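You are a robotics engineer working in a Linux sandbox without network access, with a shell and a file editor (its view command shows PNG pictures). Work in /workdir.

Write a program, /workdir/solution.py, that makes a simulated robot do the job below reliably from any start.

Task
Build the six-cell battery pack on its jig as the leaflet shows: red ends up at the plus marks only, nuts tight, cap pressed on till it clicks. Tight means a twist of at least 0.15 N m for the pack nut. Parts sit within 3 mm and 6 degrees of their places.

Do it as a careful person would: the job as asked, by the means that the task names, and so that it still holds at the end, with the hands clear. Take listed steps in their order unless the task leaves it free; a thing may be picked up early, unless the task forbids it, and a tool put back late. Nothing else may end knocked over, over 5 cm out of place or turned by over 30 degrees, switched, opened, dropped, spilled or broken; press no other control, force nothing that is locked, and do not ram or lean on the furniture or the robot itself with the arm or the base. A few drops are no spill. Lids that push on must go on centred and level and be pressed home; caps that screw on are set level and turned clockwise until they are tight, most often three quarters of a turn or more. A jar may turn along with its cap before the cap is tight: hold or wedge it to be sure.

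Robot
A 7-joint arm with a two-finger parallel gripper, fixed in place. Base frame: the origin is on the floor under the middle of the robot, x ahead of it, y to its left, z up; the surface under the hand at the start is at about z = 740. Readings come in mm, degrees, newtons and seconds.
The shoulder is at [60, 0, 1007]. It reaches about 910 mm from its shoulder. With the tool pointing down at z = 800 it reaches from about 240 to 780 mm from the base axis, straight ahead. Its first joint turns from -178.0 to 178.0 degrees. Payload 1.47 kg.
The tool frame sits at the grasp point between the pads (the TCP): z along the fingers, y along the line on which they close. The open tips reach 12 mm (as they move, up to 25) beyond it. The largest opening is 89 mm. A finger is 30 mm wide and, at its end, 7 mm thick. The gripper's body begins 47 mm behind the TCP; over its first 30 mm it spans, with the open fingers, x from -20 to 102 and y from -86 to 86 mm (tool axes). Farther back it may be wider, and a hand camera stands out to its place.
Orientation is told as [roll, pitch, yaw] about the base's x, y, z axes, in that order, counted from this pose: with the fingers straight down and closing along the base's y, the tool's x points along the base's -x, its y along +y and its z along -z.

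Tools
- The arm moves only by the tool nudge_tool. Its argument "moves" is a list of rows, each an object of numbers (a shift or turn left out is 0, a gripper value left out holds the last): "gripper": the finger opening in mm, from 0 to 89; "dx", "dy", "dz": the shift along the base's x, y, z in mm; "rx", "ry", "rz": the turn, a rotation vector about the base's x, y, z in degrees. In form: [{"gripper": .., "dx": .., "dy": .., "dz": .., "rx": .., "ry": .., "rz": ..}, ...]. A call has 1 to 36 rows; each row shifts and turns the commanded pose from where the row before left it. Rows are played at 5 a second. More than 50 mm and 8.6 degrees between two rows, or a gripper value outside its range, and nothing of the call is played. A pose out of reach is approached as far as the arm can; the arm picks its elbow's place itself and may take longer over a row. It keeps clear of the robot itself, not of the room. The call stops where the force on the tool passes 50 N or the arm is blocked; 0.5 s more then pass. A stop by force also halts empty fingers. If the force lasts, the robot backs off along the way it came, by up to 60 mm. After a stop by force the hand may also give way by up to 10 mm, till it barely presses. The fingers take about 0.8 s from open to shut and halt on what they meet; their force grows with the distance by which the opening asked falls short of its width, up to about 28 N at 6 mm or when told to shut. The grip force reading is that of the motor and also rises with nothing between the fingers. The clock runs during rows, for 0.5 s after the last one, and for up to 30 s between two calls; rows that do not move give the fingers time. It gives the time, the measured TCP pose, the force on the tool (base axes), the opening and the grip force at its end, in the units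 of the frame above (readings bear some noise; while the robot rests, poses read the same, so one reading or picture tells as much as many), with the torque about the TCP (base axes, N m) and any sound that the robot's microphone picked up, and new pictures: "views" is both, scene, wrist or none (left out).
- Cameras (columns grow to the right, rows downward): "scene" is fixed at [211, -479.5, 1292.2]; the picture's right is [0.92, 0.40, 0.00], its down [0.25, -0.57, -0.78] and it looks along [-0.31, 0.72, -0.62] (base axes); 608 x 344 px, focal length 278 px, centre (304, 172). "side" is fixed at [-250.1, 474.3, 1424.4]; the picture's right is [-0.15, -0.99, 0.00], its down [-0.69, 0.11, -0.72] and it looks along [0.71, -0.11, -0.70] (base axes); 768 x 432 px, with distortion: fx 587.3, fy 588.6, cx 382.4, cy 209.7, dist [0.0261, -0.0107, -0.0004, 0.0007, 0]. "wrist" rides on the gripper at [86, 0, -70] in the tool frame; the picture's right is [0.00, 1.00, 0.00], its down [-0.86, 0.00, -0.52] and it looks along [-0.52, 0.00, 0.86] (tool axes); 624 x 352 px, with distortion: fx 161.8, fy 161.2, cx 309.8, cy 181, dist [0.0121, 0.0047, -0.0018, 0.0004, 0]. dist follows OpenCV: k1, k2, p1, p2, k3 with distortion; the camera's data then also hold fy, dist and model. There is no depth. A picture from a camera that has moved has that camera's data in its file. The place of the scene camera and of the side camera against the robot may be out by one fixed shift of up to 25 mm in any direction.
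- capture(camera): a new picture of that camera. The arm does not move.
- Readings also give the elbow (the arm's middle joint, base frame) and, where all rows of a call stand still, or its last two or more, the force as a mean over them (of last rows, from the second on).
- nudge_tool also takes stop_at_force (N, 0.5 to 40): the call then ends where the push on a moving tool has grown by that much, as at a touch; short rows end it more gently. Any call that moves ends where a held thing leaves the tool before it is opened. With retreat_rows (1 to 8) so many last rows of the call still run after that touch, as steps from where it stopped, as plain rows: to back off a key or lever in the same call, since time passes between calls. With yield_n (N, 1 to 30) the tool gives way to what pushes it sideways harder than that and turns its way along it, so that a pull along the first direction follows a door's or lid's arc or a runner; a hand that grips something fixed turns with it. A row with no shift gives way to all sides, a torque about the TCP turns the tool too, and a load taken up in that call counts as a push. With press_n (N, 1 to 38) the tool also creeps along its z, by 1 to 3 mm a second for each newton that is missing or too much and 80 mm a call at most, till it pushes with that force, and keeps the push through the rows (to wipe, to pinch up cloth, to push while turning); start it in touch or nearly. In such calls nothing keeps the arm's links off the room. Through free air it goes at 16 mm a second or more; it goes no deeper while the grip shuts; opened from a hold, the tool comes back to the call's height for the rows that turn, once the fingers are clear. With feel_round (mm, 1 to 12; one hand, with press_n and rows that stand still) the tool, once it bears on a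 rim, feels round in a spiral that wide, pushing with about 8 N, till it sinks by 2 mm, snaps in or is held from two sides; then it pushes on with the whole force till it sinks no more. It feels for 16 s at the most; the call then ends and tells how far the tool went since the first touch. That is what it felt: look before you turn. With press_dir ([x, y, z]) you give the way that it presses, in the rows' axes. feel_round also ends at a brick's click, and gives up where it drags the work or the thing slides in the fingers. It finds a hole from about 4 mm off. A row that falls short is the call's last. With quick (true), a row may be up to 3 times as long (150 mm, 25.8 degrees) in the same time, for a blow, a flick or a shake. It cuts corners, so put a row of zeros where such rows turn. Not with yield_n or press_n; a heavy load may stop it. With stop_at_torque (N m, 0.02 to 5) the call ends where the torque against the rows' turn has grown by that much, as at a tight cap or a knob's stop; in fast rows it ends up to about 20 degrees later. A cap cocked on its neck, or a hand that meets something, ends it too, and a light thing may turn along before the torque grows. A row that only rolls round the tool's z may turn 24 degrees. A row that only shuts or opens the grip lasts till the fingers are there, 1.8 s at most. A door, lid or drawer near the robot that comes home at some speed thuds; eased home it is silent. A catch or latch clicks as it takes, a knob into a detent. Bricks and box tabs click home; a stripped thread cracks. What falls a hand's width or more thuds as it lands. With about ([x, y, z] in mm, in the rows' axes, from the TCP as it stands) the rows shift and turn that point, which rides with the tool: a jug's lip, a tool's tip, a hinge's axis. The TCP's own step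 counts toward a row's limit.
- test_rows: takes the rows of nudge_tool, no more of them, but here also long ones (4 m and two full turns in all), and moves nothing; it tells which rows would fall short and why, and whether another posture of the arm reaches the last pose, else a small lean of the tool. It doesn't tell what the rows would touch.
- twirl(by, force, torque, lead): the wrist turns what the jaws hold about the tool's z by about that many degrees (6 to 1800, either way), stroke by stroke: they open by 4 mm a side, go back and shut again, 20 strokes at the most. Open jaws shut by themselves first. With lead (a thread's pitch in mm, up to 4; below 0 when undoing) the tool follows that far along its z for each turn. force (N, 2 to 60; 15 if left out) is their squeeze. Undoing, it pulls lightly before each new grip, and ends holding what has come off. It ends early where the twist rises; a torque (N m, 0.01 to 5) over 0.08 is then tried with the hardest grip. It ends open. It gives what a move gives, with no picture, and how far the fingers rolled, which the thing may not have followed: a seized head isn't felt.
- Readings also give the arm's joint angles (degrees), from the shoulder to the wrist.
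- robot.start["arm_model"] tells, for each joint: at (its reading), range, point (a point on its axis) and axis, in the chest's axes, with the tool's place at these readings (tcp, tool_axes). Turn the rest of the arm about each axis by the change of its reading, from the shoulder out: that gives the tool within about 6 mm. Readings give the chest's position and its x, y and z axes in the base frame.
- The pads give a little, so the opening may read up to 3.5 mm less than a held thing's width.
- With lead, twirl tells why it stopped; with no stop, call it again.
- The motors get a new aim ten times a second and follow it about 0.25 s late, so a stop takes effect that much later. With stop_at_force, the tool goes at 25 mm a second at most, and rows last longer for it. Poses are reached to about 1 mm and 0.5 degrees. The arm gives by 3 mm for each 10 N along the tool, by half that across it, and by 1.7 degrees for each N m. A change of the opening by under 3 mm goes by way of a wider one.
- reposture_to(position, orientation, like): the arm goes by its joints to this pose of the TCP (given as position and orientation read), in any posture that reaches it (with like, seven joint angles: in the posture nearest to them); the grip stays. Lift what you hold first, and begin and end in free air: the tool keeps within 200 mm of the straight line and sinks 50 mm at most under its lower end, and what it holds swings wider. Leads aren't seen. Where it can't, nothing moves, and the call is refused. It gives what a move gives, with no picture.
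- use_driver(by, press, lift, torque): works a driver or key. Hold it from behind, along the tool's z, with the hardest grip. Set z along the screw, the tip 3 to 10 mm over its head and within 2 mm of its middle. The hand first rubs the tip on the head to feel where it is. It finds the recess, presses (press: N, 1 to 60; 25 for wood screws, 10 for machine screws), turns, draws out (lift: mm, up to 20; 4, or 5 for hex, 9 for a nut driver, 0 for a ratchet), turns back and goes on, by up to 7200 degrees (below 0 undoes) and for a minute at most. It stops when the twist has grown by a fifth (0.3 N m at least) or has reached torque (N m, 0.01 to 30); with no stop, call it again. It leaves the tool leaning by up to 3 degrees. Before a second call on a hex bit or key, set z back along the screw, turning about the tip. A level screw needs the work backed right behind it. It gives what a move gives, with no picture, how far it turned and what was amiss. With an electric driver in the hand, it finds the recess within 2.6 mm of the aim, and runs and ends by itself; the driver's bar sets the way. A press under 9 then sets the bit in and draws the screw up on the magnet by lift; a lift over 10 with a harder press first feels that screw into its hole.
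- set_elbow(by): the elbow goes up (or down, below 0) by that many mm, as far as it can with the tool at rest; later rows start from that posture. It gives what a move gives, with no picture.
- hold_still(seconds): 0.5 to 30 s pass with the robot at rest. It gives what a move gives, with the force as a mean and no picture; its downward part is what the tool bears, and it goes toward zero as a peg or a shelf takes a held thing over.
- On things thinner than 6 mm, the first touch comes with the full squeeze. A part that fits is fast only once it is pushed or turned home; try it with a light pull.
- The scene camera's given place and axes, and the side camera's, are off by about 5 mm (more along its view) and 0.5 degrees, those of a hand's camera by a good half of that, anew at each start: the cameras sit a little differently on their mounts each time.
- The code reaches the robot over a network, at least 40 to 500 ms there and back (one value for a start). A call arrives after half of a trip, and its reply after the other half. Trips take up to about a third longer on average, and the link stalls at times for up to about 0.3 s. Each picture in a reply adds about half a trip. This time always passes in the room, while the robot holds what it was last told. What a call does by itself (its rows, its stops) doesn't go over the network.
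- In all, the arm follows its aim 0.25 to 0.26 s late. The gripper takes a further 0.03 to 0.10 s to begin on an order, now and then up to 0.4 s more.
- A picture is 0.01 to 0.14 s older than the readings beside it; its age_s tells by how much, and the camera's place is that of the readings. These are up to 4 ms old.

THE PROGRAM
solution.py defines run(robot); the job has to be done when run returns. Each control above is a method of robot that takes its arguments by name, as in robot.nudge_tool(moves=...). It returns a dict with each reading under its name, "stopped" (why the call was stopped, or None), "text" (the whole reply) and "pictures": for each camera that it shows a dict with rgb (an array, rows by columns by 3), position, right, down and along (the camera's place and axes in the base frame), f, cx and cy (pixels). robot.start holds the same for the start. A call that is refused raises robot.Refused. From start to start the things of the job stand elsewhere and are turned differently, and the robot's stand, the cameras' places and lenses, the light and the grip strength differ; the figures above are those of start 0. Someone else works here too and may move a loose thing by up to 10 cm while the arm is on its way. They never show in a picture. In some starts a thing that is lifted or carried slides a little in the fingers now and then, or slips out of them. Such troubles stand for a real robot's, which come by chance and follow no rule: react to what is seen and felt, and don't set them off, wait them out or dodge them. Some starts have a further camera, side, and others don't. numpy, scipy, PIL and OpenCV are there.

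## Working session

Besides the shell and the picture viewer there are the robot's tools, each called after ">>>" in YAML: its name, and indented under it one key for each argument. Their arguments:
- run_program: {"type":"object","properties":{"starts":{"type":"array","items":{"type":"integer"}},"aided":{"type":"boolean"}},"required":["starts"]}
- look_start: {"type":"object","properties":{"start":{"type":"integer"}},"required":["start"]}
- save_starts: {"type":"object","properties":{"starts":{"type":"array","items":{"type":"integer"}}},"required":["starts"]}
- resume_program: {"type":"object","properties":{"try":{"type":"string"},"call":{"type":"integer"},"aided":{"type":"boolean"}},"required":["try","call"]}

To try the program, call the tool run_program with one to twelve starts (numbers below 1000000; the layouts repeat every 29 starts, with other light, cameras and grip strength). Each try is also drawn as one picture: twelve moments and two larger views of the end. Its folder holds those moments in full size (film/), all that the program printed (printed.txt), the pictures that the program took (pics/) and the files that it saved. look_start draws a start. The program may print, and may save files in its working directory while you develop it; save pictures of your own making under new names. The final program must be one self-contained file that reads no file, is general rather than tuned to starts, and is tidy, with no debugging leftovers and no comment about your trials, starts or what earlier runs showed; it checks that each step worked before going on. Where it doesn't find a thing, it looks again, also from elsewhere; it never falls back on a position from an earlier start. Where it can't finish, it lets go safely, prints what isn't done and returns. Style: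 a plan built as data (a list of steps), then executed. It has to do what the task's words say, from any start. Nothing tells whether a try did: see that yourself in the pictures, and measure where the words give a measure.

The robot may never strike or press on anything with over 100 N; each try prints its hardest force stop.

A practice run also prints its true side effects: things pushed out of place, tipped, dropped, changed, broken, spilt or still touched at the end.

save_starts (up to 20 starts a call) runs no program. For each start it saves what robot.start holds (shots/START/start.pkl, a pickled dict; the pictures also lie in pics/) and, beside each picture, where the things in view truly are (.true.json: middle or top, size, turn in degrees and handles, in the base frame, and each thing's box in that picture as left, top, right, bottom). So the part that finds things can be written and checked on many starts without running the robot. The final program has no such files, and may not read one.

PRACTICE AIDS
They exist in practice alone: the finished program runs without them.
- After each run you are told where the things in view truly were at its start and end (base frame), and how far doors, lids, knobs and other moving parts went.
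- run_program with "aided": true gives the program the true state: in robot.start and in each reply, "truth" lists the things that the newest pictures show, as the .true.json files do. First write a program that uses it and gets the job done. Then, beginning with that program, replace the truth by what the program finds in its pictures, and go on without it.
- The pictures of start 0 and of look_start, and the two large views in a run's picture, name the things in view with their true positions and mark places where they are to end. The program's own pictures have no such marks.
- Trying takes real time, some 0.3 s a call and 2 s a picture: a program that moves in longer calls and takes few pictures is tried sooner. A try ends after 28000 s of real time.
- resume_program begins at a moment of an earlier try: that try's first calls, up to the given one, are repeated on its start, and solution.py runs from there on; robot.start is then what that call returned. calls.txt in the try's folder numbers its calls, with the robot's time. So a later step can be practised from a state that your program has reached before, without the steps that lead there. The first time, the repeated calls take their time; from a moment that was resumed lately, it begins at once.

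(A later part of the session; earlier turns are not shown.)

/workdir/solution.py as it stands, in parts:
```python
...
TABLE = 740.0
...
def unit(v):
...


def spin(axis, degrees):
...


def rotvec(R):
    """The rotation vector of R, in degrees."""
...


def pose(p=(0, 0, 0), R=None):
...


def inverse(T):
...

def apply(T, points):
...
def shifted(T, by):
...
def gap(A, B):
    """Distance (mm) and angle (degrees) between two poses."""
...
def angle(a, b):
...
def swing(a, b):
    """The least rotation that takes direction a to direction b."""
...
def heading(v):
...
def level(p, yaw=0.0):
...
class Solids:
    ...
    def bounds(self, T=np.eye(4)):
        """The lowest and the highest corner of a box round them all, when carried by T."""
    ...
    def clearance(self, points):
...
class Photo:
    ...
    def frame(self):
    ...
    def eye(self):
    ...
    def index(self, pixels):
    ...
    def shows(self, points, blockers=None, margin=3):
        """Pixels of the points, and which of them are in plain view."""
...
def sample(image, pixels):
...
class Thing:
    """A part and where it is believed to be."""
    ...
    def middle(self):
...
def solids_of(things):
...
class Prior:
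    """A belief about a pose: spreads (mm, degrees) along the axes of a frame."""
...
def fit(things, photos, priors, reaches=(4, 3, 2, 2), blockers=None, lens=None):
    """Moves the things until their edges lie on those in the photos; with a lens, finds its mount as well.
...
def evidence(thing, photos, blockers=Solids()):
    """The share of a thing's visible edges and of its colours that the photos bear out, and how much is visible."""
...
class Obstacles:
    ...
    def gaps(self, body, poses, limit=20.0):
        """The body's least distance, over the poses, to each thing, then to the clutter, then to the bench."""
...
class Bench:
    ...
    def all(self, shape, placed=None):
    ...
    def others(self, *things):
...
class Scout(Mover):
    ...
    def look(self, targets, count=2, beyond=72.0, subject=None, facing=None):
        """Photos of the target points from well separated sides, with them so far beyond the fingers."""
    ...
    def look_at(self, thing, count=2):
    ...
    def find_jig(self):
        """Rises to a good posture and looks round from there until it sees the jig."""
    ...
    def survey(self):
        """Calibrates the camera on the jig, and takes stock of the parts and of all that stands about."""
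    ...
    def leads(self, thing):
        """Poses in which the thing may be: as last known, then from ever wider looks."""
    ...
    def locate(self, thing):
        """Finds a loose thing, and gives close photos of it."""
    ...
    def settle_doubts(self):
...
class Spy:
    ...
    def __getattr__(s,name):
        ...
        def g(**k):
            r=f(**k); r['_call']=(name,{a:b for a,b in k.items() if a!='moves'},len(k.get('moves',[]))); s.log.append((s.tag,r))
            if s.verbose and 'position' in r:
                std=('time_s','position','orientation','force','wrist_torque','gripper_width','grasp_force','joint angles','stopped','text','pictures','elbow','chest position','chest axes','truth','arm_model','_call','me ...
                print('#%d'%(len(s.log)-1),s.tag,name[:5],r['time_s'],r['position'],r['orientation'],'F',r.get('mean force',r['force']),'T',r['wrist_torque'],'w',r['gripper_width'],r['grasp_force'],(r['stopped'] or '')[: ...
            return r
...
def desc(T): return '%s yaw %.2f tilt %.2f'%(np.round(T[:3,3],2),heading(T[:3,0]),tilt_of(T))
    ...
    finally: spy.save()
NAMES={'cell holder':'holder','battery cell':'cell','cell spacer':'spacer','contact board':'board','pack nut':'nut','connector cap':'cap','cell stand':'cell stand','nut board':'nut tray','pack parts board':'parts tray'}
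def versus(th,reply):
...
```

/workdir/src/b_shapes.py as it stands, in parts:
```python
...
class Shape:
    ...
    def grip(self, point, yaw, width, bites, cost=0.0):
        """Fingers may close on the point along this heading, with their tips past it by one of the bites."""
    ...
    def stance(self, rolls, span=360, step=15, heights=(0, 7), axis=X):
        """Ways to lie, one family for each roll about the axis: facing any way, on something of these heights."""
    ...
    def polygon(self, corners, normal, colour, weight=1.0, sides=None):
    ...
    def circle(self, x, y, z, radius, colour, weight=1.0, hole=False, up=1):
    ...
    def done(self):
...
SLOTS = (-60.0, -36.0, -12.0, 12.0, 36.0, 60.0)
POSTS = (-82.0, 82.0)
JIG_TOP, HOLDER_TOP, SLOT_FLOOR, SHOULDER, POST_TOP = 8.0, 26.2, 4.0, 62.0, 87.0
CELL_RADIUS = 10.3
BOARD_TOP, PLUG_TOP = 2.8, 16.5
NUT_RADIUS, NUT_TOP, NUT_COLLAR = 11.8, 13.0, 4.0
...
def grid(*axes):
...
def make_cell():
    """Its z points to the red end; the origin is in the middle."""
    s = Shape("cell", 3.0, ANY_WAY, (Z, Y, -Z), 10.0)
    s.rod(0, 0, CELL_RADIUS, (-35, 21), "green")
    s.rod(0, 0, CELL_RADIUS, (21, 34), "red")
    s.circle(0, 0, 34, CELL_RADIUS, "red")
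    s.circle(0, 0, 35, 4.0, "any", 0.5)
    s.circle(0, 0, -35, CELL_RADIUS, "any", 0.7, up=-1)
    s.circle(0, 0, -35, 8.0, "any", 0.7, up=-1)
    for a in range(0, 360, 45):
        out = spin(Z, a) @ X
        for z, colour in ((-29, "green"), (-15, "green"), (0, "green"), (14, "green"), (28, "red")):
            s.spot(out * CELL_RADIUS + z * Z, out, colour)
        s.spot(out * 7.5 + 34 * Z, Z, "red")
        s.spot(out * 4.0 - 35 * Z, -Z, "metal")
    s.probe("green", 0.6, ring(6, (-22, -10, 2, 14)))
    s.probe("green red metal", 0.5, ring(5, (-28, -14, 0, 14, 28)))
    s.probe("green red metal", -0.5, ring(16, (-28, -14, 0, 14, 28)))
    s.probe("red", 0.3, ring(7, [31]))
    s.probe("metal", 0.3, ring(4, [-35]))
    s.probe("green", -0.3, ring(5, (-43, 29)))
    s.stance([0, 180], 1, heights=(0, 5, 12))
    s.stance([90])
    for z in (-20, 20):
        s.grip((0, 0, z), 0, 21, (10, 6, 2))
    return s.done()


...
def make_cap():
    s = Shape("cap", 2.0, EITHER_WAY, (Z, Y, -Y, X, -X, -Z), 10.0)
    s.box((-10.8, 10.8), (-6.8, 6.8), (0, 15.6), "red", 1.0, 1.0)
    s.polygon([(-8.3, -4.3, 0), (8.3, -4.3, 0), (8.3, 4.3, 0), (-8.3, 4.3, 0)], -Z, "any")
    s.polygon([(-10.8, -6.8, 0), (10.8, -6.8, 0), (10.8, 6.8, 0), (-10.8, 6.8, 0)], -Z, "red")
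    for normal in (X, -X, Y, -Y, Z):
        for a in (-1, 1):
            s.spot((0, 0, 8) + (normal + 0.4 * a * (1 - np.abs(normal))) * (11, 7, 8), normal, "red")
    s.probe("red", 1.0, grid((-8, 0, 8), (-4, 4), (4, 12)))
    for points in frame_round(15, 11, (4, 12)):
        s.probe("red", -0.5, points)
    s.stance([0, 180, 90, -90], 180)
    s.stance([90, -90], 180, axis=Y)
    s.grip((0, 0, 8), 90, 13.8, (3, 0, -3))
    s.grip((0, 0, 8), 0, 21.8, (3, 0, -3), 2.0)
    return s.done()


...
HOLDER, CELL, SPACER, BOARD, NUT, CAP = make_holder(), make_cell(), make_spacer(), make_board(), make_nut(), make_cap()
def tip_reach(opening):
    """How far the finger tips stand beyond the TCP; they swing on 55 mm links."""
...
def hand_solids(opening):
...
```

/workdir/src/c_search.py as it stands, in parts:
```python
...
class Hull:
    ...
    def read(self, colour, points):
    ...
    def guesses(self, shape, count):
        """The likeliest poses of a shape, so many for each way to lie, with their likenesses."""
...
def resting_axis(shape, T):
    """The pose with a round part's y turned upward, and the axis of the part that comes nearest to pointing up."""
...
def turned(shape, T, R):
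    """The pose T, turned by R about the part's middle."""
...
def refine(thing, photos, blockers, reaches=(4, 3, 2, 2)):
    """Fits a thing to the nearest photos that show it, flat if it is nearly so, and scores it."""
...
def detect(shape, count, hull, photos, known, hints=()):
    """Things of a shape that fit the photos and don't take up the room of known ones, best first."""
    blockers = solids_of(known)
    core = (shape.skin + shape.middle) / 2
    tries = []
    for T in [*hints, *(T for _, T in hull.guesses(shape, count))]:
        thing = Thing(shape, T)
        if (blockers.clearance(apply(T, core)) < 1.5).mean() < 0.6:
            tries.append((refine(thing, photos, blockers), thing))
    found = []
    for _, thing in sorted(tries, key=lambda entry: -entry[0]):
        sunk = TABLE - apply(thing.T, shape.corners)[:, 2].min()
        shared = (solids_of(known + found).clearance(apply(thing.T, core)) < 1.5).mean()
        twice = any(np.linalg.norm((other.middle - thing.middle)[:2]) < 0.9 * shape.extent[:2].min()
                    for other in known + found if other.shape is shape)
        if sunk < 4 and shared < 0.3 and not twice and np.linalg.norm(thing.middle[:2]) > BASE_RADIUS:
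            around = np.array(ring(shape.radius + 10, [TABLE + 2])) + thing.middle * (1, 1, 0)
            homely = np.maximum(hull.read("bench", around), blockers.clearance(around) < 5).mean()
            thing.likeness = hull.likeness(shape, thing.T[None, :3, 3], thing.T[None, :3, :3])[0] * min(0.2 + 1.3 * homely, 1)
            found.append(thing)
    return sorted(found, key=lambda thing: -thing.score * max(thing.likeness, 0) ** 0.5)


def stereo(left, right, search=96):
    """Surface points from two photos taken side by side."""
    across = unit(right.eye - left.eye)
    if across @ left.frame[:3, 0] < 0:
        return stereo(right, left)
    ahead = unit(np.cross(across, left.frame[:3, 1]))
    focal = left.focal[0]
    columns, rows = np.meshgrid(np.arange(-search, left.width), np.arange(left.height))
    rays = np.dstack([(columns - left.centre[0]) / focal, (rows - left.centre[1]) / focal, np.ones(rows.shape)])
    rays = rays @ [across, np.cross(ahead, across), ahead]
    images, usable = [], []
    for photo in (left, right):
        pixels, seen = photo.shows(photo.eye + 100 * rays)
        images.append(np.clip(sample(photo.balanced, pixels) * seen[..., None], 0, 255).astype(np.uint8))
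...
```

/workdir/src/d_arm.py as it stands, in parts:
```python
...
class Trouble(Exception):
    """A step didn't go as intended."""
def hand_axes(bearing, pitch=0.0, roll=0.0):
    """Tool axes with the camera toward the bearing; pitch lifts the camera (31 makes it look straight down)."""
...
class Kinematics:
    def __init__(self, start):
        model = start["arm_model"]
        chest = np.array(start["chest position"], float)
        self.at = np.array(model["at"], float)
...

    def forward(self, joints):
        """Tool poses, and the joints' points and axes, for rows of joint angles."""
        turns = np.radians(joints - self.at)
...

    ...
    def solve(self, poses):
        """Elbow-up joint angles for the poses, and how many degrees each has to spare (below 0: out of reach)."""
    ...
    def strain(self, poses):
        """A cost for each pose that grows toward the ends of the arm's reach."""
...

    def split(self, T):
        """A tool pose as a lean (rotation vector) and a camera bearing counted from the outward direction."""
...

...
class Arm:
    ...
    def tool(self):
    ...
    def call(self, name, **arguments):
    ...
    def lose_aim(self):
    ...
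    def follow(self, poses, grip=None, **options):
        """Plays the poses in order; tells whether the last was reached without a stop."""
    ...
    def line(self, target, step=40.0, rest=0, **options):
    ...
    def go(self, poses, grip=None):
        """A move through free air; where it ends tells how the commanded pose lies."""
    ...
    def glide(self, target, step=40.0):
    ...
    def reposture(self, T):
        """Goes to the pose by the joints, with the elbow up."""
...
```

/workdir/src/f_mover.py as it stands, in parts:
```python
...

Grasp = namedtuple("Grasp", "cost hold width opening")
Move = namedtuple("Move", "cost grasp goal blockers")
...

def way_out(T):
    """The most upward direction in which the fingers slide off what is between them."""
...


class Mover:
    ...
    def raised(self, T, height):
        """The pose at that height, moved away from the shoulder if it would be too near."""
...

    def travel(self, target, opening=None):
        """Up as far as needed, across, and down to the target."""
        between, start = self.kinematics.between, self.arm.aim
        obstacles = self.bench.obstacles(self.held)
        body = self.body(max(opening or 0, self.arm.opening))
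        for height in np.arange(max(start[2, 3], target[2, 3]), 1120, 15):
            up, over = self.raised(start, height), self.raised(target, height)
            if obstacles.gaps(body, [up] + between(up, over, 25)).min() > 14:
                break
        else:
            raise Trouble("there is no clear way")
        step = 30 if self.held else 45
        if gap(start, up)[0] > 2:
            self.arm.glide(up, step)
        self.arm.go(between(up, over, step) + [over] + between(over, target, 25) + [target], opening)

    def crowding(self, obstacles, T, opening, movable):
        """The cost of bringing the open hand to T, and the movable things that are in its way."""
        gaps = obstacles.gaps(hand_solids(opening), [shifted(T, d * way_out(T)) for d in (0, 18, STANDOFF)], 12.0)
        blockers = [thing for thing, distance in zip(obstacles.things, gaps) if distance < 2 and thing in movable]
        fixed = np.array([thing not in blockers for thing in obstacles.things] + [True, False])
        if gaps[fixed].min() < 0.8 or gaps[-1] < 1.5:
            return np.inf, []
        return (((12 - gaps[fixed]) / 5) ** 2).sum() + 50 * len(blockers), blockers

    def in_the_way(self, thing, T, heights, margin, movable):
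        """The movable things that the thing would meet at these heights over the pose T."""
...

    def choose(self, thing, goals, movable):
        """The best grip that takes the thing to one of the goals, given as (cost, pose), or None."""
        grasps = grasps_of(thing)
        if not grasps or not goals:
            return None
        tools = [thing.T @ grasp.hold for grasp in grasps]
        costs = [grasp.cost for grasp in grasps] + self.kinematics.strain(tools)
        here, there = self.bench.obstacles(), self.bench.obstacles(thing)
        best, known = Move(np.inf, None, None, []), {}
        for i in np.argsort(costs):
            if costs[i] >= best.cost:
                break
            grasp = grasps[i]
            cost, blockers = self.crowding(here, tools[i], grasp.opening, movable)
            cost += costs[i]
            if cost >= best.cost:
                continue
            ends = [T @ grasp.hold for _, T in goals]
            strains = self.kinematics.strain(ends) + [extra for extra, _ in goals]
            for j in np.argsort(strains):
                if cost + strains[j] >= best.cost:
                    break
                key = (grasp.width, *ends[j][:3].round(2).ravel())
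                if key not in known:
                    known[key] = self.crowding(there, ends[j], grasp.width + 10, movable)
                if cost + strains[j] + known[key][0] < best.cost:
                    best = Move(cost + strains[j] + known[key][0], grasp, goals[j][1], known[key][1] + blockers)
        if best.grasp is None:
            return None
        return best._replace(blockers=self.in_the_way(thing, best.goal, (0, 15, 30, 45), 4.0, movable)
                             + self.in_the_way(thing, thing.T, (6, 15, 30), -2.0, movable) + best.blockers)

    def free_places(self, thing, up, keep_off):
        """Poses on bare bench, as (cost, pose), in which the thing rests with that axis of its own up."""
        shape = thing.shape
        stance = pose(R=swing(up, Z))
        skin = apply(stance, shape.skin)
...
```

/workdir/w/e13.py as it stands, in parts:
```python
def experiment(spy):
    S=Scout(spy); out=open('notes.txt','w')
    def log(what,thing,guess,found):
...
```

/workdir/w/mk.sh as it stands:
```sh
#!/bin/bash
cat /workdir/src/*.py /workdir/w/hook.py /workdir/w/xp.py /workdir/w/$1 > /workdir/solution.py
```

```bash
cd /workdir && python3 - <<'E'
p='src/f_mover.py'; s=open(p).read()
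a=s.index("Grasp = namedtuple"); b=s.index("def way_out")
s=s[:a]+'''Grasp = namedtuple("Grasp", "cost hold point width opening")
Move = namedtuple("Move", "cost grasp goal blockers")
PITCHES = (0, 12, -12, 25, -25, 40, -40, 55, -55, 70, -70)
STANDOFF = 40.0
HEADROOM = 105.0


def grasps_of(thing):
    """Families of ways to grip a thing as it lies, one for each attitude of the hand.

    A hold is the tool's pose in the thing's frame.
    """
    shape, R = thing.shape, thing.T[:3, :3]
    up = shape.ups[np.argmax(shape.ups @ R[2])]
    families = []
    for (point, across, width, bites, cost), side, pitch in grid(shape.grips, (1, -1), PITCHES):
        y = side * across
        z = spin(y, pitch) @ -up
        if abs(y @ up) < 0.1 and angle(R @ z, -Z) < 80 and (point - shape.middle) @ up > -10:
            axes = np.c_[np.cross(y, z), y, z]
            families.append(sorted((Grasp(cost + abs(pitch) / 30 + 1.5 * rank + 9 / spare + abs(aside) / 2,
                                          pose(point + axes @ (aside, 0, bite - tip_reach(width)), axes), point, width, width + spare)
                                    for (rank, bite), spare, aside in grid(enumerate(bites), (18, 9), (0, 8, -8))),
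                                   key=lambda grasp: grasp.cost))
    return families


'''+s[b:]
a=s.index("    def travel("); b=s.index("    def crowding(")
s=s[:a]+'''    def travel(self, target, opening=None):
        """Up as far as needed, across, and down to the target."""
        between, start = self.kinematics.between, self.arm.aim
        obstacles = self.bench.obstacles(self.held)
        body = self.body(max(opening or 0, self.arm.opening))
        lowest = max(start[2, 3], target[2, 3])
        if gap(start, target)[0] > 60:
            lowest = max(lowest, *(T[2, 3] + TABLE + HEADROOM - body.bounds(T)[0][2] for T in (start, target)))
        for height in np.arange(lowest, max(lowest + 1, 1120), 15):
            up, over = self.raised(start, height), self.raised(target, height)
            if obstacles.gaps(body, [up] + between(up, over, 25)).min() > 14:
                break
        else:
            raise Trouble("there is no clear way")
        step = 30 if self.held else 45
        if gap(start, up)[0] > 2:
            self.arm.glide(up, step)
        self.arm.go(between(up, over, step) + [over] + between(over, target, 25) + [target], opening)

    def effort(self, tools):
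        """The cost of tool poses: for the arm's strain and for the hand's lean."""
        return self.kinematics.strain(tools) + np.array([angle(T[:3, 2], -Z) / 20 for T in tools]) ** 1.5

'''+s[b:]
a=s.index("    def choose("); b=s.index("    def free_places(")
s=s[:a]+'''    def choose(self, thing, goals, movable):
        """The best grip that takes the thing to one of the goals, given as (cost, pose), or None."""
        families = grasps_of(thing)
        if not families or not goals:
            return None
        here, there = self.bench.obstacles(), self.bench.obstacles(thing)
        best, known = Move(np.inf, None, None, []), {}

        def crowding(obstacles, T, opening):
            key = (obstacles is here, opening, *T[:3].round(2).ravel())
            if key not in known:
                known[key] = self.crowding(obstacles, T, opening, movable)
            return known[key]

        efforts = self.effort([thing.T @ family[0].hold for family in families])
        for effort, family in sorted(zip(efforts, families), key=lambda entry: entry[0] + entry[1][0].cost):
            if effort + family[0].cost >= best.cost:
                break
            ends = self.effort([T @ family[0].hold for _, T in goals]) + [extra for extra, _ in goals]
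            for grasp in family:
                if effort + grasp.cost + ends.min() >= best.cost:
                    break
                cost, blockers = crowding(here, thing.T @ grasp.hold, grasp.opening)
                cost += effort + grasp.cost
                for j in np.argsort(ends):
                    if cost + ends[j] >= best.cost:
                        break
                    extra, more = crowding(there, goals[j][1] @ grasp.hold, grasp.width + RELEASE)
                    if cost + ends[j] + extra < best.cost:
                        best = Move(cost + ends[j] + extra, grasp, goals[j][1], more + blockers)
        if best.grasp is None:
            return None
        return best._replace(blockers=self.in_the_way(thing, best.goal, (0, 15, 30, 45), 4.0, movable)
                             + self.in_the_way(thing, thing.T, (6, 15, 30), -2.0, movable) + best.blockers)

'''+s[b:]
s=s.replace("HEADROOM = 105.0\n","HEADROOM = 105.0\nRELEASE = 10.0\n")
open(p,'w').write(s)

p='src/c_search.py'; s=open(p).read()
s=s.replace('''    for T in [*hints, *(T for _, T in hull.guesses(shape, count))]:
        thing = Thing(shape, T)
        if (blockers.clearance(apply(T, core)) < 1.5).mean() < 0.6:
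            tries.append((refine(thing, photos, blockers), thing))
    found = []
    for _, thing in sorted(tries, key=lambda entry: -entry[0]):
''','''    for i, T in enumerate([*hints, *(T for _, T in hull.guesses(shape, count))]):
        thing = Thing(shape, T)
        rivals = [other for other in known if not (other.placed and i < len(hints))]
        if (solids_of(rivals).clearance(apply(T, core)) < 1.5).mean() < 0.6:
            tries.append((refine(thing, photos, blockers), thing, rivals))
    found = []
    for _, thing, rivals in sorted(tries, key=lambda entry: -entry[0]):
''').replace("shared = (solids_of(known + found)","shared = (solids_of(rivals + found)")
s=s.replace('''def stereo(left''','''def face_patch(photos, T, points, normal, blockers):
    """Colours (photos by points by 3) of points on a part's face, from the photos that show them all."""
    points, normal, patches = apply(T, points), T[:3, :3] @ normal, []
    for photo in photos:
        pixels, seen = photo.shows(points, blockers)
        if seen.all() and unit(photo.eye - points.mean(0)) @ normal > 0.35:
            patches.append(sample(photo.balanced, pixels[None])[0])
    return np.array(patches).reshape(-1, len(points), 3)


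def redness(holder, photos, side, blockers):
    """For each slot, how red the mark is on this side of the holder; nan where it isn't seen."""
    values = []
    for x in SLOTS:
        colours = face_patch(photos, holder.T, grid(x + np.arange(-5, 6), [15.2 * side], range(11, 22)), side * Y, blockers)
        excess = np.percentile((colours[..., 0] - colours[..., 1]) / (colours[..., 0] + 40), 85, axis=1)
        values.append(excess.mean() if len(colours) else np.nan)
    return np.array(values)


def hollowness(cap, photos, end):
    """How much darker than its rim the inside of one of the cap's ends is; nan if it isn't seen."""
    xs = (-9.6, -9.0, 9.0, 9.6, -6, -4, 4, 6)
    colours = face_patch(photos, cap.T, grid(xs, (-2, 0, 2), [CAP_TOP * (end > 0)]), end * Z, None)
    if not len(colours):
        return np.nan
    rim, pit = np.log(colours[..., 0] + 5).reshape(len(colours), 2, -1).mean((0, 2))
    return rim - pit


def stereo(left''')
open(p,'w').write(s)
p='src/b_shapes.py'; s=open(p).read()
s=s.replace("BOARD_TOP, PLUG_TOP = 2.8, 16.5","BOARD_TOP, PLUG_TOP, CAP_TOP = 2.8, 16.5, 15.6").replace("(0, 15.6), \"red\"","(0, CAP_TOP), \"red\"")
s=s.replace('''    s.polygon([(-8.3, -4.3, 0), (8.3, -4.3, 0), (8.3, 4.3, 0), (-8.3, 4.3, 0)], -Z, "any")\n''','')
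s=s.replace('''    s.polygon([(-10.8, -6.8, 0), (10.8, -6.8, 0), (10.8, 6.8, 0), (-10.8, 6.8, 0)], -Z, "red")\n''','''    s.polygon([(-10.8, -6.8, 0), (10.8, -6.8, 0), (10.8, 6.8, 0), (-10.8, 6.8, 0)], -Z, "red")\n''')
s=s.replace("for normal in (X, -X, Y, -Y, Z):\n        for a in (-1, 1):","for normal in (X, -X, Y, -Y, Z, -Z):\n        for a in (-1, 1):")
s=s.replace('''    s.stance([0, 180, 90, -90], 180)
    s.stance([90, -90], 180, axis=Y)
''','''    s.stance([0, 90], 180)
    s.stance([90], 180, axis=Y)
''')
s=s.replace('''    s.grip((0, 0, 8), 0, 21.8, (3, 0, -3), 2.0)''','''    s.grip((0, 0, 8), 0, 21.8, (3, 0, -3), 2.0)''')
s=s.replace('''    s.circle(0, 0, 34, CELL_RADIUS, "red")
''','''    s.circle(0, 0, 34, CELL_RADIUS, "red")
''')
open(p,'w').write(s)
E
cat > src/h_handler.py <<'E'


# ---------------------------------------------------------------- picking up and putting down

def squared(hold, grasp):
    """A hold as the closing fingers leave it: with the thing square to them and midway between them."""
    R = swing(hold[:3, 1], grasp.hold[:3, 1]) @ hold[:3, :3]
    return pose(grasp.point - R @ (apply(inverse(hold), grasp.point) * (1, 0, 1)), R)


class Handler(Scout):
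    """Takes things from where they lie to where they should be."""

    grasp = None

    def loose(self, *but):
        return [thing for thing in self.bench.others(*but) if thing.shape.grips and not thing.placed]

    def withdraw(self, distance=STANDOFF):
        arm = self.arm
        arm.lose_aim()
        if not arm.line(shifted(arm.aim, distance * way_out(arm.aim)), 10, stop_at_force=15):
            raise Trouble(f"the hand can't draw back: {arm.stopped}")

    def pick(self, thing, grasp, photos):
        arm, name = self.arm, thing.shape.name
        T = thing.T @ grasp.hold
        self.travel(shifted(T, STANDOFF * way_out(T)), grasp.opening)
        photo, blockers = self.photo(), solids_of(self.bench.others(thing))
        edges, _, amount = evidence(thing, [photo], blockers)
        self.log("standoff", thing, edges, amount)
        if amount > 10 and edges < 0.2:
            raise Trouble(f"the {name} is no longer where it was")
        fit([thing], photos + [photo], [Prior(thing.T, 1, (0.3, 0.3, 1))], (2, 2), [blockers])
        T = thing.T @ grasp.hold
        for distance in (15, 0):
            if not arm.line(shifted(T, distance * way_out(T)), 5, stop_at_force=4) and gap(arm.tool, T)[0] > 2.5:
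                raise Trouble(f"the fingers met something on the way to the {name}")
            arm.lose_aim()
        hold = squared(inverse(thing.T) @ arm.tool, grasp)
        if not -4.5 < arm.grip(0, 2) - grasp.width < 2:
            width = arm.opening
            arm.grip(grasp.opening)
            raise Trouble(f"the fingers shut to {width:.0f} mm, which isn't the {name}")
        self.held, self.hold, self.grasp = thing, hold, grasp
        self.log("gripped", thing)
        if not arm.line(shifted(arm.aim, 26 * Z), 5, stop_at_force=12) or not self.holding():
            raise Trouble(f"the {name} didn't come up with the hand")

    def holding(self):
        return self.held is not None and self.arm.opening > max(self.grasp.width - 6, 2)

    def check_hold(self):
        """Looks at the held thing, and corrects the hold if it has slid or turned between the pads."""
        photo, thing = self.photo(), self.held
        axes, believed = photo.tool[:3, :3], thing.T
        point = apply(believed, self.grasp.point)
        fit([thing], [photo], [Prior(believed, (0.25, 0.25, 0.25), (0.3, 0.3, 0.7), axes)], (2, 2))
        steady = evidence(thing, [photo])[0]
        best = (steady + 0.12, thing.T)
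        for drop, turn in grid((0, 5, 10, 16), (0, 8, -8, 20, -20)):
            R = spin(axes[:, 1], turn)
            thing.T = pose(point - R @ point - drop * way_out(photo.tool), R) @ believed
            fit([thing], [photo], [Prior(thing.T, (2, 0.3, 3), (0.5, 6, 1), axes)], (4, 3, 2, 2))
            best = max(best, (evidence(thing, [photo])[0] - 0.002 * (drop + abs(turn)), thing.T), key=lambda entry: entry[0])
        thing.T = best[1]
        self.log("hold", thing, believed, steady, best[0])
        self.hold = inverse(thing.T) @ photo.tool

    def hover(self, goal, entry):
        """Brings the held thing to just over where it may first meet something; gives the tool's pose at the goal."""
        arm, name = self.arm, self.held.shape.name
        self.travel(shifted(goal @ self.hold, (entry + 25) * Z))
        self.check_hold()
        T = goal @ self.hold
        if self.bench.obstacles(self.held).gaps(hand_solids(self.grasp.width), [T]).min() < -1:
            raise Trouble(f"the {name} has shifted too far in the fingers")
        for height in (entry + 25, entry + 13, entry + 4):
            if not arm.line(shifted(T, height * Z), 4, stop_at_force=4):
                break
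            arm.lose_aim()
        return T

    def lower(self, T, entry):
        """Lowers the held thing till it bears, feeling for its seat if it stops short; gives by how much it did."""
        arm, short = self.arm, np.inf
        for attempt in range(4):
            arm.line(shifted(arm.aim, (T[2, 3] - arm.aim[2, 3] - 6) * Z), 2.5, stop_at_force=6 if entry else 2.5)
            arm.lose_aim()
            if not self.holding():
                raise Trouble(f"the {self.held.shape.name} slipped out")
            before, short = short, arm.tool[2, 3] - T[2, 3]
            self.log("lower", self.held, T)
            if short < 1.8 or not entry or attempt == 3 or short < entry - 3 and before - short < 0.7:
                return short
            arm.follow([arm.aim] * 3, press_n=10, feel_round=3 + attempt, press_dir=[0, 0, -1])
            arm.lose_aim()

    def let_go(self):
        thing, self.held = self.held, None
        thing.T = self.arm.tool @ inverse(self.hold)
        self.arm.grip(self.grasp.width + RELEASE, 2)
        self.withdraw()

    def set_down(self, goal):
        thing = self.held
        if self.lower(self.hover(goal, 0), 0) > 12:
            raise Trouble(f"the {thing.shape.name} met something where it was to be set down")
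        self.let_go()

    def resting_places(self, thing, up, keep_off=()):
        return self.free_places(thing, up, [self.bench.jig, *keep_off])

    def fetch(self, thing, goals, inspect=None, pending=()):
        """Picks the thing up, to go to one of the goals, after clearing the way; gives that goal.

        goals gives (cost, pose) pairs. A thing that no one grip takes there is first set down in a handier way.
        """
        for _ in range(7):
            photos = self.locate(thing)
            if inspect:
                inspect(thing, photos)
            self.settle_doubts()
            wanted = goals()
            move = self.choose(thing, wanted, self.loose(thing, *pending))
            self.log("move", thing, move)
            if move is None:
                self.restage(thing, wanted[0][1][2, :3] if wanted else Z, photos)
            elif move.blockers:
                self.clear_away(move.blockers[0], [thing, *pending])
            else:
                self.pick(thing, move.grasp, photos)
                return move.goal
        raise Trouble(f"no way was found to take the {thing.shape.name}")

    def clear_away(self, thing, pending):
        self.set_down(self.fetch(thing, lambda: self.resting_places(thing, resting_axis(thing.shape, thing.T)[1], pending), None, pending))

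    def restage(self, thing, up, photos):
        """Sets the thing down on bare bench, with the axis up, or as near to that as one grip allows."""
        for axis in sorted(thing.shape.ups, key=lambda axis: -axis @ up):
            move = self.choose(thing, self.resting_places(thing, axis), [])
            if move:
                self.pick(thing, move.grasp, photos)
                return self.set_down(move.goal)
        raise Trouble(f"the {thing.shape.name} can't be gripped where it lies")

    def note_drop(self):
        """Takes the thing that was held to lie below the hand, and doubts what it may have hit."""
        thing, self.held = self.held, None
        thing.T = self.arm.tool @ inverse(self.hold)
        thing.T = shifted(thing.T, (TABLE - apply(thing.T, thing.shape.corners)[:, 2].min()) * Z)
        for other in self.loose():
            other.doubtful |= np.linalg.norm(other.middle - thing.middle) < thing.shape.radius + other.shape.radius + 40

    def recover(self):
        """Gets the hand free and empty, and the arm back into its usual posture."""
        arm = self.arm
        if self.held and not self.holding():
            self.note_drop()
        if arm.tool[2, 3] < TABLE + 170:
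            self.withdraw()
        if self.kinematics.misplaced(arm.reading["joint angles"], arm.tool):
            self.reset_posture()
        if self.held:
            thing = self.held
            self.check_hold()
            places = self.resting_places(thing, resting_axis(thing.shape, thing.T)[1])
            obstacles = self.bench.obstacles(thing)
            costs = self.effort([T @ self.hold for _, T in places]) + [cost for cost, _ in places]
            costs += [min(self.crowding(obstacles, T @ self.hold, self.grasp.width + RELEASE, [])[0], 99) for _, T in places]
            self.set_down(places[np.argmin(costs)][1])

    def reset_posture(self):
        arm = self.arm
        arm.lose_aim()
        arm.line(shifted(arm.aim, max(1000 - arm.aim[2, 3], 0) * Z))
        bearing = self.kinematics.bearing(arm.aim[:3, 3])
        arm.reposture(pose(self.kinematics.shoulder * (1, 1, 0) + spin(Z, bearing) @ (400, 0, 1020), hand_axes(bearing, 10)))
E
cat > src/i_builder.py <<'E'


# ---------------------------------------------------------------- the job

# Heights in the holder's frame: where each part's origin ends, and how far over that it first meets the pack.
SEATS = {CELL: (SLOT_FLOOR + 35, 22.0), SPACER: (SHOULDER, 25.0), BOARD: (SLOT_FLOOR + 70, 13.0), NUT: (81.4, 5.6), CAP: (80.0, 10.5)}
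NUT_HOME = SEATS[BOARD][0] + BOARD_TOP
PITCH, TWIST, LEAST_TWIST = 0.8, 0.24, 0.18
FLIP = pose(R=spin(X, 180))


class Builder(Handler):
    """The steps of the leaflet. Each one raises Trouble unless it has seen or felt that it worked."""

    def __init__(self, robot):
        super().__init__(robot)
        self.pack = self.marks = None
        self.parts, self.turned = {}, {}

    def take_stock(self):
        self.find_jig()
        self.survey()

    def next_part(self, shape, merit=lambda thing: thing.score):
        self.settle_doubts()
        found = self.bench.all(shape, False)
        return max(found, key=merit) if found else next(thing for thing in self.bench.missing if thing.shape is shape)

    def sits(self, thing, goal, photos):
        """Whether the photos show the thing at the goal; if so, it counts as placed."""
        seen = Thing(thing.shape, goal)
        refine(seen, photos, solids_of(self.bench.others(thing)), (3, 2, 2))
        off = np.linalg.norm(seen.middle - Thing(thing.shape, goal).middle)
        lean = angle(seen.T[:3, 2], goal[:3, 2]) if thing.shape.round else gap(seen.T, goal)[1]
        self.log("sits", seen, off, lean)
        thing.placed = seen.score > 0.3 and off < (4 if thing.shape is CELL else 2.5) and lean < (8 if thing.shape.radius < 50 else 2)
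        if thing.placed:
            thing.T, thing.doubtful = goal if thing.shape.round else seen.T, False
        return thing.placed

    def install(self, thing, seat, entry, inspect=None, press=None):
        """Puts the thing on its seat, and sees that it sits there."""
        name = thing.shape.name
        goal = self.fetch(thing, lambda: [(0, seat @ twin) for twin in thing.shape.twins], inspect)
        for _ in range(3):
            T = self.hover(goal, entry)
            short = self.lower(T, entry)
            if short < entry - 3:
                break
            self.withdraw(20)
        else:
            raise Trouble(f"the {name} doesn't go in")
        if press:
            press()
        self.let_go()
        thing.T = goal
        if not (short < 1.8 and self.sits(thing, goal, [self.photo()]) or self.sits(thing, goal, self.look_at(thing))):
            raise Trouble(f"the {name} doesn't sit in its place")

    def seat(self, shape, x=0.0):
        return self.pack @ pose((x, 0, SEATS[shape][0]))

    def read_marks(self, holder, photos):
        """Turns the holder's frame so that the marks are on its -y side."""
        blockers = solids_of(self.bench.others(holder))
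        for side in (None, -1, 1):
            if side:
                face = apply(holder.T, grid(SLOTS, [15.5 * side], [16]))
                photos = photos + self.look(face, 1, 72, holder, side * holder.T[:3, 1])
            front, back = (redness(holder, photos, side, blockers) for side in (-1, 1))
            self.log("marks", front, back)
            for values, other, turn in ((front, back, 0), (back, front, 180)):
                if (values > 0.2).sum() >= 2 or side == 1 and (other < 0.1).sum() >= 4 and not (other > 0.2).any():
                    holder.T = holder.T @ level((0, 0, 0), turn)
                    return
        raise Trouble("the holder's marks can't be read")

    def place_holder(self):
        holder, seat = self.next_part(HOLDER), self.bench.jig.T @ pose((0, 0, JIG_TOP))
        self.install(holder, seat, 12.0, self.read_marks)
        photos = self.look(apply(seat, grid(SLOTS, [-15.5], [16])), 2, 72, holder, -seat[:3, 1])
        blockers = solids_of(self.bench.others(holder))
        holder.T = seat
        fit([holder], photos, [Prior(seat, (0.7, 0.7, 0.05), (0.02, 0.02, 0.4))], (2, 2), [blockers])
        marks = redness(holder, photos, -1, blockers)
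        self.log("pack", inverse(seat) @ holder.T, marks)
        if np.isnan(marks).any() or (marks > 0.2).sum() != 3:
            holder.placed = False
            raise Trouble("three plus marks don't show on the arrow's side")
        self.pack, self.marks = holder.T, marks > 0.2

    def place_cell(self, plus, number):
        """The cell in that slot of those marked plus (red end up), or of the others (red end down)."""
        x = np.array(SLOTS)[self.marks == plus][number]
        up = 1 if plus else -1
        cell = self.next_part(CELL, lambda cell: 300 * round(up * cell.T[2, 2]) - np.linalg.norm(cell.middle - self.pack[:3, 3]))
        self.install(cell, self.seat(CELL, x) @ (np.eye(4) if plus else FLIP), SEATS[CELL][1])

    def place_plate(self, shape):
        self.install(self.next_part(shape), self.seat(shape), SEATS[shape][1])

    def place_nut(self, post):
        nut = self.next_part(NUT)
        self.install(nut, self.seat(NUT, post), SEATS[NUT][1])
        self.parts[post], self.turned[post] = nut, 0.0

    def stand_over_nut(self, post):
        """The open fingers round the nut, with the tool on the post's axis."""
        arm, nut = self.arm, self.parts[post]
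        height = max(SEATS[NUT][0] - PITCH * self.turned[post] / 360, NUT_HOME)
        nut.T = self.pack @ pose((post, 0, height))
        place = nut.T[:3, 3] + (tip_reach(2 * NUT_RADIUS) + NUT_COLLAR) * Z
        T = pose(place, hand_axes(self.kinematics.bearing(place)))
        if gap(arm.tool, T)[0] > 5:
            self.travel(shifted(T, 35 * Z), 2 * NUT_RADIUS + 14)
            arm.line(shifted(T, 14 * Z), 5, stop_at_force=4)
        else:
            T = pose(place, swing(arm.tool[:3, 2], -Z) @ arm.tool[:3, :3])
        for _ in range(2):
            arm.lose_aim()
            arm.line(T, 4, stop_at_force=4)
        if gap(arm.tool, T)[0] > 3:
            raise Trouble("the fingers don't get round the nut")

    def twirl(self, post, by):
        """Screws the nut on; tells whether it met resistance."""
        self.stand_over_nut(post)
        reply = self.arm.call("twirl", by=max(by, 30), force=20, torque=TWIST, lead=PITCH)
        self.arm.lose_aim()
        self.turned[post] += reply.get("fingers rolled", 0)
        self.log("twirl", reply)
        if "hold nothing" in (reply["stopped"] or ""):
            self.parts[post].placed = False
            raise Trouble("the nut isn't on its post")
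        return bool(reply["stopped"])

    def twist_on(self, post):
        """Turns the nut on by hand, and gives the twist that it resists."""
        arm, twist = self.arm, 0.0
        self.stand_over_nut(post)
        arm.grip(0, 2)
        for _ in range(8):
            arm.follow([pose(arm.aim[:3, 3], spin(Z, -turn) @ arm.aim[:3, :3]) for turn in (2, 4, 4)])
            twist = np.mean([arm.call("hold_still", seconds=0.5)["wrist_torque"][2] for _ in range(3)])
            self.log("twist", twist)
            if twist > LEAST_TWIST + 0.04:
                break
        arm.grip(2 * NUT_RADIUS + 12, 2)
        arm.lose_aim()
        return twist

    def run_down(self, post):
        """Screws the nut on till it is just clear of the board, which then still lies level."""
        wanted = (SEATS[NUT][0] - NUT_HOME - 0.8) / PITCH * 360
        while self.turned[post] < wanted - 30 and not self.twirl(post, wanted - self.turned[post]):
            pass
        self.withdraw()

    def tighten(self, post):
        full = (SEATS[NUT][0] - NUT_HOME) / PITCH * 360
        for _ in range(7):
            stopped = self.twirl(post, min(max(full - self.turned[post], 0) + 360, 1800))
            if (stopped or self.turned[post] > full + 300) and self.twist_on(post) > LEAST_TWIST:
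                break
        else:
            raise Trouble("the nut doesn't get tight")
        self.withdraw()
        nut = self.parts[post]
        if not self.sits(nut, self.pack @ pose((post, 0, NUT_HOME)), self.look_at(nut)):
            raise Trouble("the nut is stiff but not down on the board")

    def find_opening(self, cap, photos):
        """Turns the cap's frame so that its open end is at the bottom."""
        ends = {end: end * cap.T[:3, 2] for end in (1, -1) if end * cap.T[2, 2] > -0.5}
        for facing in ends.values():
            if len(ends) > 1:
                photos = photos + self.look(cap.middle[None], 1, 55, cap, facing)
        top, bottom = (np.nan_to_num(hollowness(cap, photos, end), nan=0.08) for end in (1, -1))
        self.log("opening", top, bottom)
        if top > bottom:
            cap.T = cap.T @ pose((0, 0, CAP_TOP)) @ FLIP

    def press_cap(self):
        arm = self.arm
        for force in (14, 20, 26):
            if "snap" not in arm.heard:
                arm.follow([arm.aim] * 8, press_n=force, press_dir=[0, 0, -1])
                arm.lose_aim()
                self.log("press", force)
        if "snap" not in arm.heard:
            raise Trouble("the cap didn't click")

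    def place_cap(self):
        board = self.bench.all(BOARD)[0]
        seat = self.seat(CAP)
        fit([board], self.look_at(board), [Prior(board.T, (0.7, 0.7, 0.2), (0.2, 0.1, 0.4))], (2, 2), [solids_of(self.bench.others(board))])
        self.arm.heard = ""
        self.install(self.next_part(CAP), level((*board.T[:2, 3], seat[2, 3]), heading(board.T[:3, 0])), SEATS[CAP][1],
                     self.find_opening, self.press_cap)

    def stand_clear(self):
        self.arm.glide(self.raised(self.arm.aim, 1000))


Step = namedtuple("Step", "text action arguments")

PLAN = [
    Step("find the jig and the parts", Builder.take_stock, ()),
    Step("put the holder in the jig", Builder.place_holder, ()),
    *(Step(f"put in cell {n + 1} with its red end up", Builder.place_cell, (True, n)) for n in range(3)),
    *(Step(f"put in cell {n + 1} with its red end down", Builder.place_cell, (False, n)) for n in range(3)),
    Step("put on the spacer", Builder.place_plate, (SPACER,)),
    Step("put on the contact board", Builder.place_plate, (BOARD,)),
    Step("put on the first nut", Builder.place_nut, (POSTS[0],)),
    Step("run the first nut down", Builder.run_down, (POSTS[0],)),
    Step("put on the second nut", Builder.place_nut, (POSTS[1],)),
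    Step("tighten the second nut", Builder.tighten, (POSTS[1],)),
    Step("tighten the first nut", Builder.tighten, (POSTS[0],)),
    Step("press on the cap", Builder.place_cap, ()),
    Step("take the hand clear", Builder.stand_clear, ()),
]
ATTEMPTS = 4


def attempt(builder, step):
    """Tries a step, and again after each trouble; tells whether it was done."""
    for _ in range(ATTEMPTS):
        try:
            step.action(builder, *step.arguments)
            return True
        except Trouble as trouble:
            print(f"Trying to {step.text}: {trouble}.")
        for _ in range(ATTEMPTS):
            try:
                builder.recover()
                break
            except Trouble as trouble:
                print(f"Freeing the hand: {trouble}.")
    return False


def build(builder):
    for number, step in enumerate(PLAN):
        builder.log("step", step.text)
        if not attempt(builder, step):
            print("Not done: " + "; ".join(step.text for step in PLAN[number:]) + ".")
            return
    print("The pack is built.")
E
python3 - <<'E'
p='/workdir/src/d_arm.py'; s=open(p).read()
s=s.replace('''    def split(self, T):''','''    def misplaced(self, joints, T):
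        """Whether the arm is far from its elbow-up posture for this pose."""
        usual, spare = self.solve(T)
        return spare[0] < -5 or np.abs(usual[0] - joints)[[1, 3, 5]].max() > 45

    def split(self, T):''')
open(p,'w').write(s)
E
cat > w/b1.py <<'E'
class Noted(Builder):
    def log(s,what,*a):
        spy=s.arm.robot; r=s.arm.reading; f=lambda v,n=1:np.round(np.array(v,float),n).tolist()
        last=next((q for _,q in spy.log[::-1] if q.get('truth')),{})
        if what=='step': spy.tag=a[0]; m='=== '+a[0]; s.dump()
        elif what=='examine': m='examine %s at %s: '%(a[0].shape.name,f(a[1].middle,0))+' ; '.join('%.2f/%.2f %s %s'%(o.score,o.likeness,f(o.middle,0),versus(o,last)) for o in a[2][:2])
        elif what=='standoff': m='standoff %.2f/%.0f'%a[1:]
        elif what=='gripped': m='gripped w %.1f F %s'%(s.arm.opening,r['force'])
        elif what=='move':
            mv=a[1]
            m='move none' if mv is None else 'move cost %.1f grasp %.1f open %.0f tilt %.0f>%.0f blockers %s goal %s'%(mv.cost,mv.grasp.cost,mv.grasp.opening,angle((a[0].T@mv.grasp.hold)[:3,2],-Z),angle((mv.goal@mv.grasp.hold)[:3,2],-Z),[b.shape.name for b in mv.blockers],f(mv.goal[:3,3],0))
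        elif what=='hold':
            ax=s.arm.tool[:3,:3]; m='hold %.2f>%.2f d %s r %s w %.1f truth %s'%(a[2],a[3]-0.12,f(ax.T@(apply(a[0].T,s.grasp.point)-apply(a[1],s.grasp.point))),f(ax.T@rotvec(a[0].T[:3,:3]@a[1][:3,:3].T)),s.arm.opening,versus(a[0],last))
        elif what=='lower': m='lower err %s F %s'%(f(s.arm.tool[:3,3]-a[1][:3,3]),r['force'])
        elif what=='sits': m='sits %.2f off %.1f lean %.1f %s'%(a[0].score,a[1],a[2],versus(a[0],last))
        elif what=='pack': m='pack %s %s'%(desc(a[0]),f(a[1],2))
        elif what=='twirl': m='twirl %s %s z %.1f %s'%(a[0].get('fingers rolled'),a[0]['stopped'],r['position'][2],[t['centre'] for t in last.get('truth',[]) if 'pack nut' in t['name']])
        elif what=='press': m='press %s F %s z %.1f heard %s'%(a[0],r.get('mean force',r['force']),r['position'][2],s.arm.heard)
        else: m=what+' '+' '.join(str(f(v,2)) if not isinstance(v,str) else v for v in a)
        s.notes.write('#%d t%.0f %s\n'%(len(spy.log)-1,r['time_s'],m)); s.notes.flush()
    def dump(s):
        b=s.bench; idx=lambda th:b.things.index(th)
        s.states[len(s.arm.robot.log)-1]=_pickle.dumps(dict(things=[(t.shape.name,t.T,t.score,t.placed,t.doubtful) for t in b.things],missing=[(t.shape.name,t.T) for t in b.missing],leads={k.name:v for k,v in b.leads.items()},clutter=b.clutter,bare=(b.bare,b.corner,b.step),mount=s.arm.lens.mount,pack=s.pack,marks=s.marks,turned=s.turned,parts={k:idx(v) for k,v in s.parts.items() if v in b.things},step=s.arm.robot.tag))
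def experiment(spy):
    import builtins,time
    B=Noted(spy); B.notes=open('notes.txt','w'); B.states={}
    def p(*a): builtins.print(*a); B.log('!!',*map(str,a))
    globals()['print']=p
    try: build(B)
    finally:
        _pickle.dump(B.states,open('states.pkl','wb')); B.log('cpu',time.process_time())
E
cd w && ./mk.sh b1.py && python3 -c "
import sys; sys.path.insert(0,'/workdir'); import solution" && wc -l ../solution.py
```

```text
2125 ../solution.py
```

>>> run_program:
  starts: [0]
  aided: true

```text
start 0: the program ran to its end; ended at 146 s after 60 calls; force stops 0; side effects: none; picture: runs/021_start0/film.png
truly, at the start (base frame, mm): cell holder middle [413.0, 462.0, 783.0], turned 134.0 degrees; battery cell middle [136.0, 498.0, 780.0], turned -45.0 degrees; battery cell middle [173.0, 461.0, 780.0], turned -45.0 degrees; battery cell middle [231.0, 642.0, 775.0], turned -150.0 degrees; battery cell middle [209.0, 498.0, 780.0], turned -45.0 degrees; battery cell middle [341.0, 594.0, 775.0], turned 63.0 degrees; battery cell middle [246.0, 535.0, 780.0], turned -45.0 degrees; cell spacer middle [254.0, 302.0, 760.0], turned -47.0 degrees; contact board middle [209.0, 259.0, 763.0], turned -47.0 degrees; pack nut middle [423.0, 276.0, 747.0], turned -124.0 degrees; pack nut middle [545.0, 406.0, 746.0], turned -143.0 degrees; connector cap middle [425.0, 131.0, 748.0], turned -177.0 degrees; red motor arm middle [493.0, 44.0, 770.0], turned -45.0 degrees; yellow motor arm middle [539.0, 90.0, 770.0], turned -45.0 degrees; nut board middle [454.0, 253.0, 747.0], turned -45.0 degrees; yellow propeller middle [593.0, 143.0, 750.0], turned -47.0 degrees
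truly, at the end (base frame, mm): cell holder middle [413.0, 462.0, 783.0], turned 134.0 degrees; battery cell middle [136.0, 498.0, 780.0], turned -45.0 degrees; battery cell middle [173.0, 461.0, 780.0], turned -45.0 degrees; battery cell middle [231.0, 642.0, 775.0], turned -150.0 degrees; battery cell middle [209.0, 498.0, 780.0], turned -45.0 degrees; battery cell middle [341.0, 594.0, 775.0], turned 63.0 degrees; battery cell middle [246.0, 535.0, 780.0], turned -45.0 degrees; cell spacer middle [254.0, 302.0, 760.0], turned -47.0 degrees; contact board middle [209.0, 259.0, 763.0], turned -47.0 degrees; pack nut middle [423.0, 276.0, 747.0], turned -124.0 degrees; pack nut middle [545.0, 406.0, 746.0], turned -143.0 degrees; connector cap middle [425.0, 131.0, 748.0], turned -177.0 degrees; battery pack leaflet middle [472.0, 691.0, 873.0], turned -35.0 degrees; cell stand middle [191.0, 516.0, 750.0], turned -45.0 degrees; nut board middle [454.0, 253.0, 747.0], turned -45.0 degrees; pack parts board middle [231.0, 280.0, 747.0], turned -47.0 degrees
Trying to put the holder in the jig: the holder can't be gripped where it lies.
Trying to put the holder in the jig: the holder can't be gripped where it lies.
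Trying to put the holder in the jig: the holder can't be gripped where it lies.
Trying to put the holder in the jig: the holder can't be gripped where it lies.
Not done: put the holder in the jig; put in cell 1 with its red end up; put in cell 2 with its red end up; put in cell 3 with its red end up; put in cell 1 with its red end down; put in cell 2 with its red end down; put in cell 3 with its red end down; put on the spacer; put on the contact board; put on the first nut; run the first nut down; put on the second nut; tighten the second nut; tighten the first nut; press on the cap; take the hand clear.
```

```bash
cd /workdir && python3 - <<'E'
p='src/f_mover.py'; s=open(p).read()
s=s.replace("(point - shape.middle) @ up > -10:","point @ up > highest - 10:").replace("    families = []\n    for (point","    families, highest = [], max(grip[0] @ up for grip in shape.grips)\n    for (point")
open(p,'w').write(s)
E
cd w && cat ../runs/021_start0/notes.txt | cut -c1-200 | head -12; ./mk.sh b1.py
```

```text
#0 t0 === find the jig and the parts
#29 t46 === put the holder in the jig
#33 t79 examine cell at [136.0, 497.0, 781.0]: 0.72/1.01 [136.0, 498.0, 781.0] d[-0.3 -0.5  1.1] dyaw 0 tilt 180/180
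#38 t90 examine cell at [173.0, 460.0, 773.0]: 0.77/0.90 [172.0, 460.0, 780.0] d[-0.7 -0.5  0.2] dyaw 0 tilt 0/0 ; 0.31/0.56 [304.0, 569.0, 787.0] FALSE
#43 t101 examine holder at [413.0, 462.0, 784.0]: 0.78/0.68 [413.0, 461.0, 784.0] d[ 0.2 -0.7  0.7] dyaw -0 tilt 0/0
#43 t101 marks [0.55, -0.01, 0.57, -0.0, 0.58, -0.03] [nan, nan, nan, nan, nan, nan]
#43 t101 move none
#43 t101 !! Trying to put the holder in the jig: the holder can't be gripped where it lies.
#48 t114 examine holder at [413.0, 461.0, 784.0]: 0.75/0.62 [413.0, 462.0, 784.0] d[ 0.2 -0.5  1. ] dyaw -0 tilt 0/0
#48 t114 marks [nan, nan, 0.49, -0.01, 0.5, -0.03] [nan, nan, nan, nan, nan, nan]
#48 t114 move none
#48 t114 !! Trying to put the holder in the jig: the holder can't be gripped where it lies.
```

>>> run_program:
  starts: [0]
  aided: true

```text
start 0: the program ran to its end; ended at 2279 s after 1129 calls; force stops 0; side effects: none; picture: runs/022_start0/film.png
truly, at the start (base frame, mm): cell holder middle [413.0, 462.0, 783.0], turned 134.0 degrees; battery cell middle [136.0, 498.0, 780.0], turned -45.0 degrees; battery cell middle [173.0, 461.0, 780.0], turned -45.0 degrees; battery cell middle [231.0, 642.0, 775.0], turned -150.0 degrees; battery cell middle [209.0, 498.0, 780.0], turned -45.0 degrees; battery cell middle [341.0, 594.0, 775.0], turned 63.0 degrees; battery cell middle [246.0, 535.0, 780.0], turned -45.0 degrees; cell spacer middle [254.0, 302.0, 760.0], turned -47.0 degrees; contact board middle [209.0, 259.0, 763.0], turned -47.0 degrees; pack nut middle [423.0, 276.0, 747.0], turned -124.0 degrees; pack nut middle [545.0, 406.0, 746.0], turned -143.0 degrees; connector cap middle [425.0, 131.0, 748.0], turned -177.0 degrees; red motor arm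 middle [493.0, 44.0, 770.0], turned -45.0 degrees; yellow motor arm middle [539.0, 90.0, 770.0], turned -45.0 degrees; nut board middle [454.0, 253.0, 747.0], turned -45.0 degrees; yellow propeller middle [593.0, 143.0, 750.0], turned -47.0 degrees
truly, at the end (base frame, mm): cell holder middle [343.0, 399.0, 791.0], turned -45.0 degrees; battery cell middle [386.0, 357.0, 787.0], turned 9.0 degrees; battery cell middle [301.0, 442.0, 787.0], turned 3.0 degrees; battery cell middle [369.0, 374.0, 787.0], turned -2.0 degrees; battery cell middle [317.0, 425.0, 787.0], turned 11.0 degrees; battery cell middle [334.0, 408.0, 787.0], turned 85.0 degrees; battery cell middle [352.0, 391.0, 787.0], turned 17.0 degrees; cell spacer middle [343.0, 399.0, 815.0], turned -45.0 degrees; contact board middle [343.0, 400.0, 830.0], turned -45.0 degrees; pack nut middle [285.0, 457.0, 831.0], turned 0.0 degrees; pack nut middle [401.0, 341.0, 831.0], turned -14.0 degrees; connector cap middle [343.0, 400.0, 835.0], turned -45.0 degrees; pack parts board middle [231.0, 280.0, 747.0], turned -47.0 degrees; nut board middle [454.0, 253.0, 747.0], turned -45.0 degrees; cell stand middle [191.0, 516.0, 750.0], turned -45.0 degrees; battery pack leaflet middle [472.0, 691.0, 873.0], turned -35.0 degrees
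Trying to tighten the second nut: the nut doesn't get tight.
Trying to tighten the second nut: the nut doesn't get tight.
The pack is built.
```

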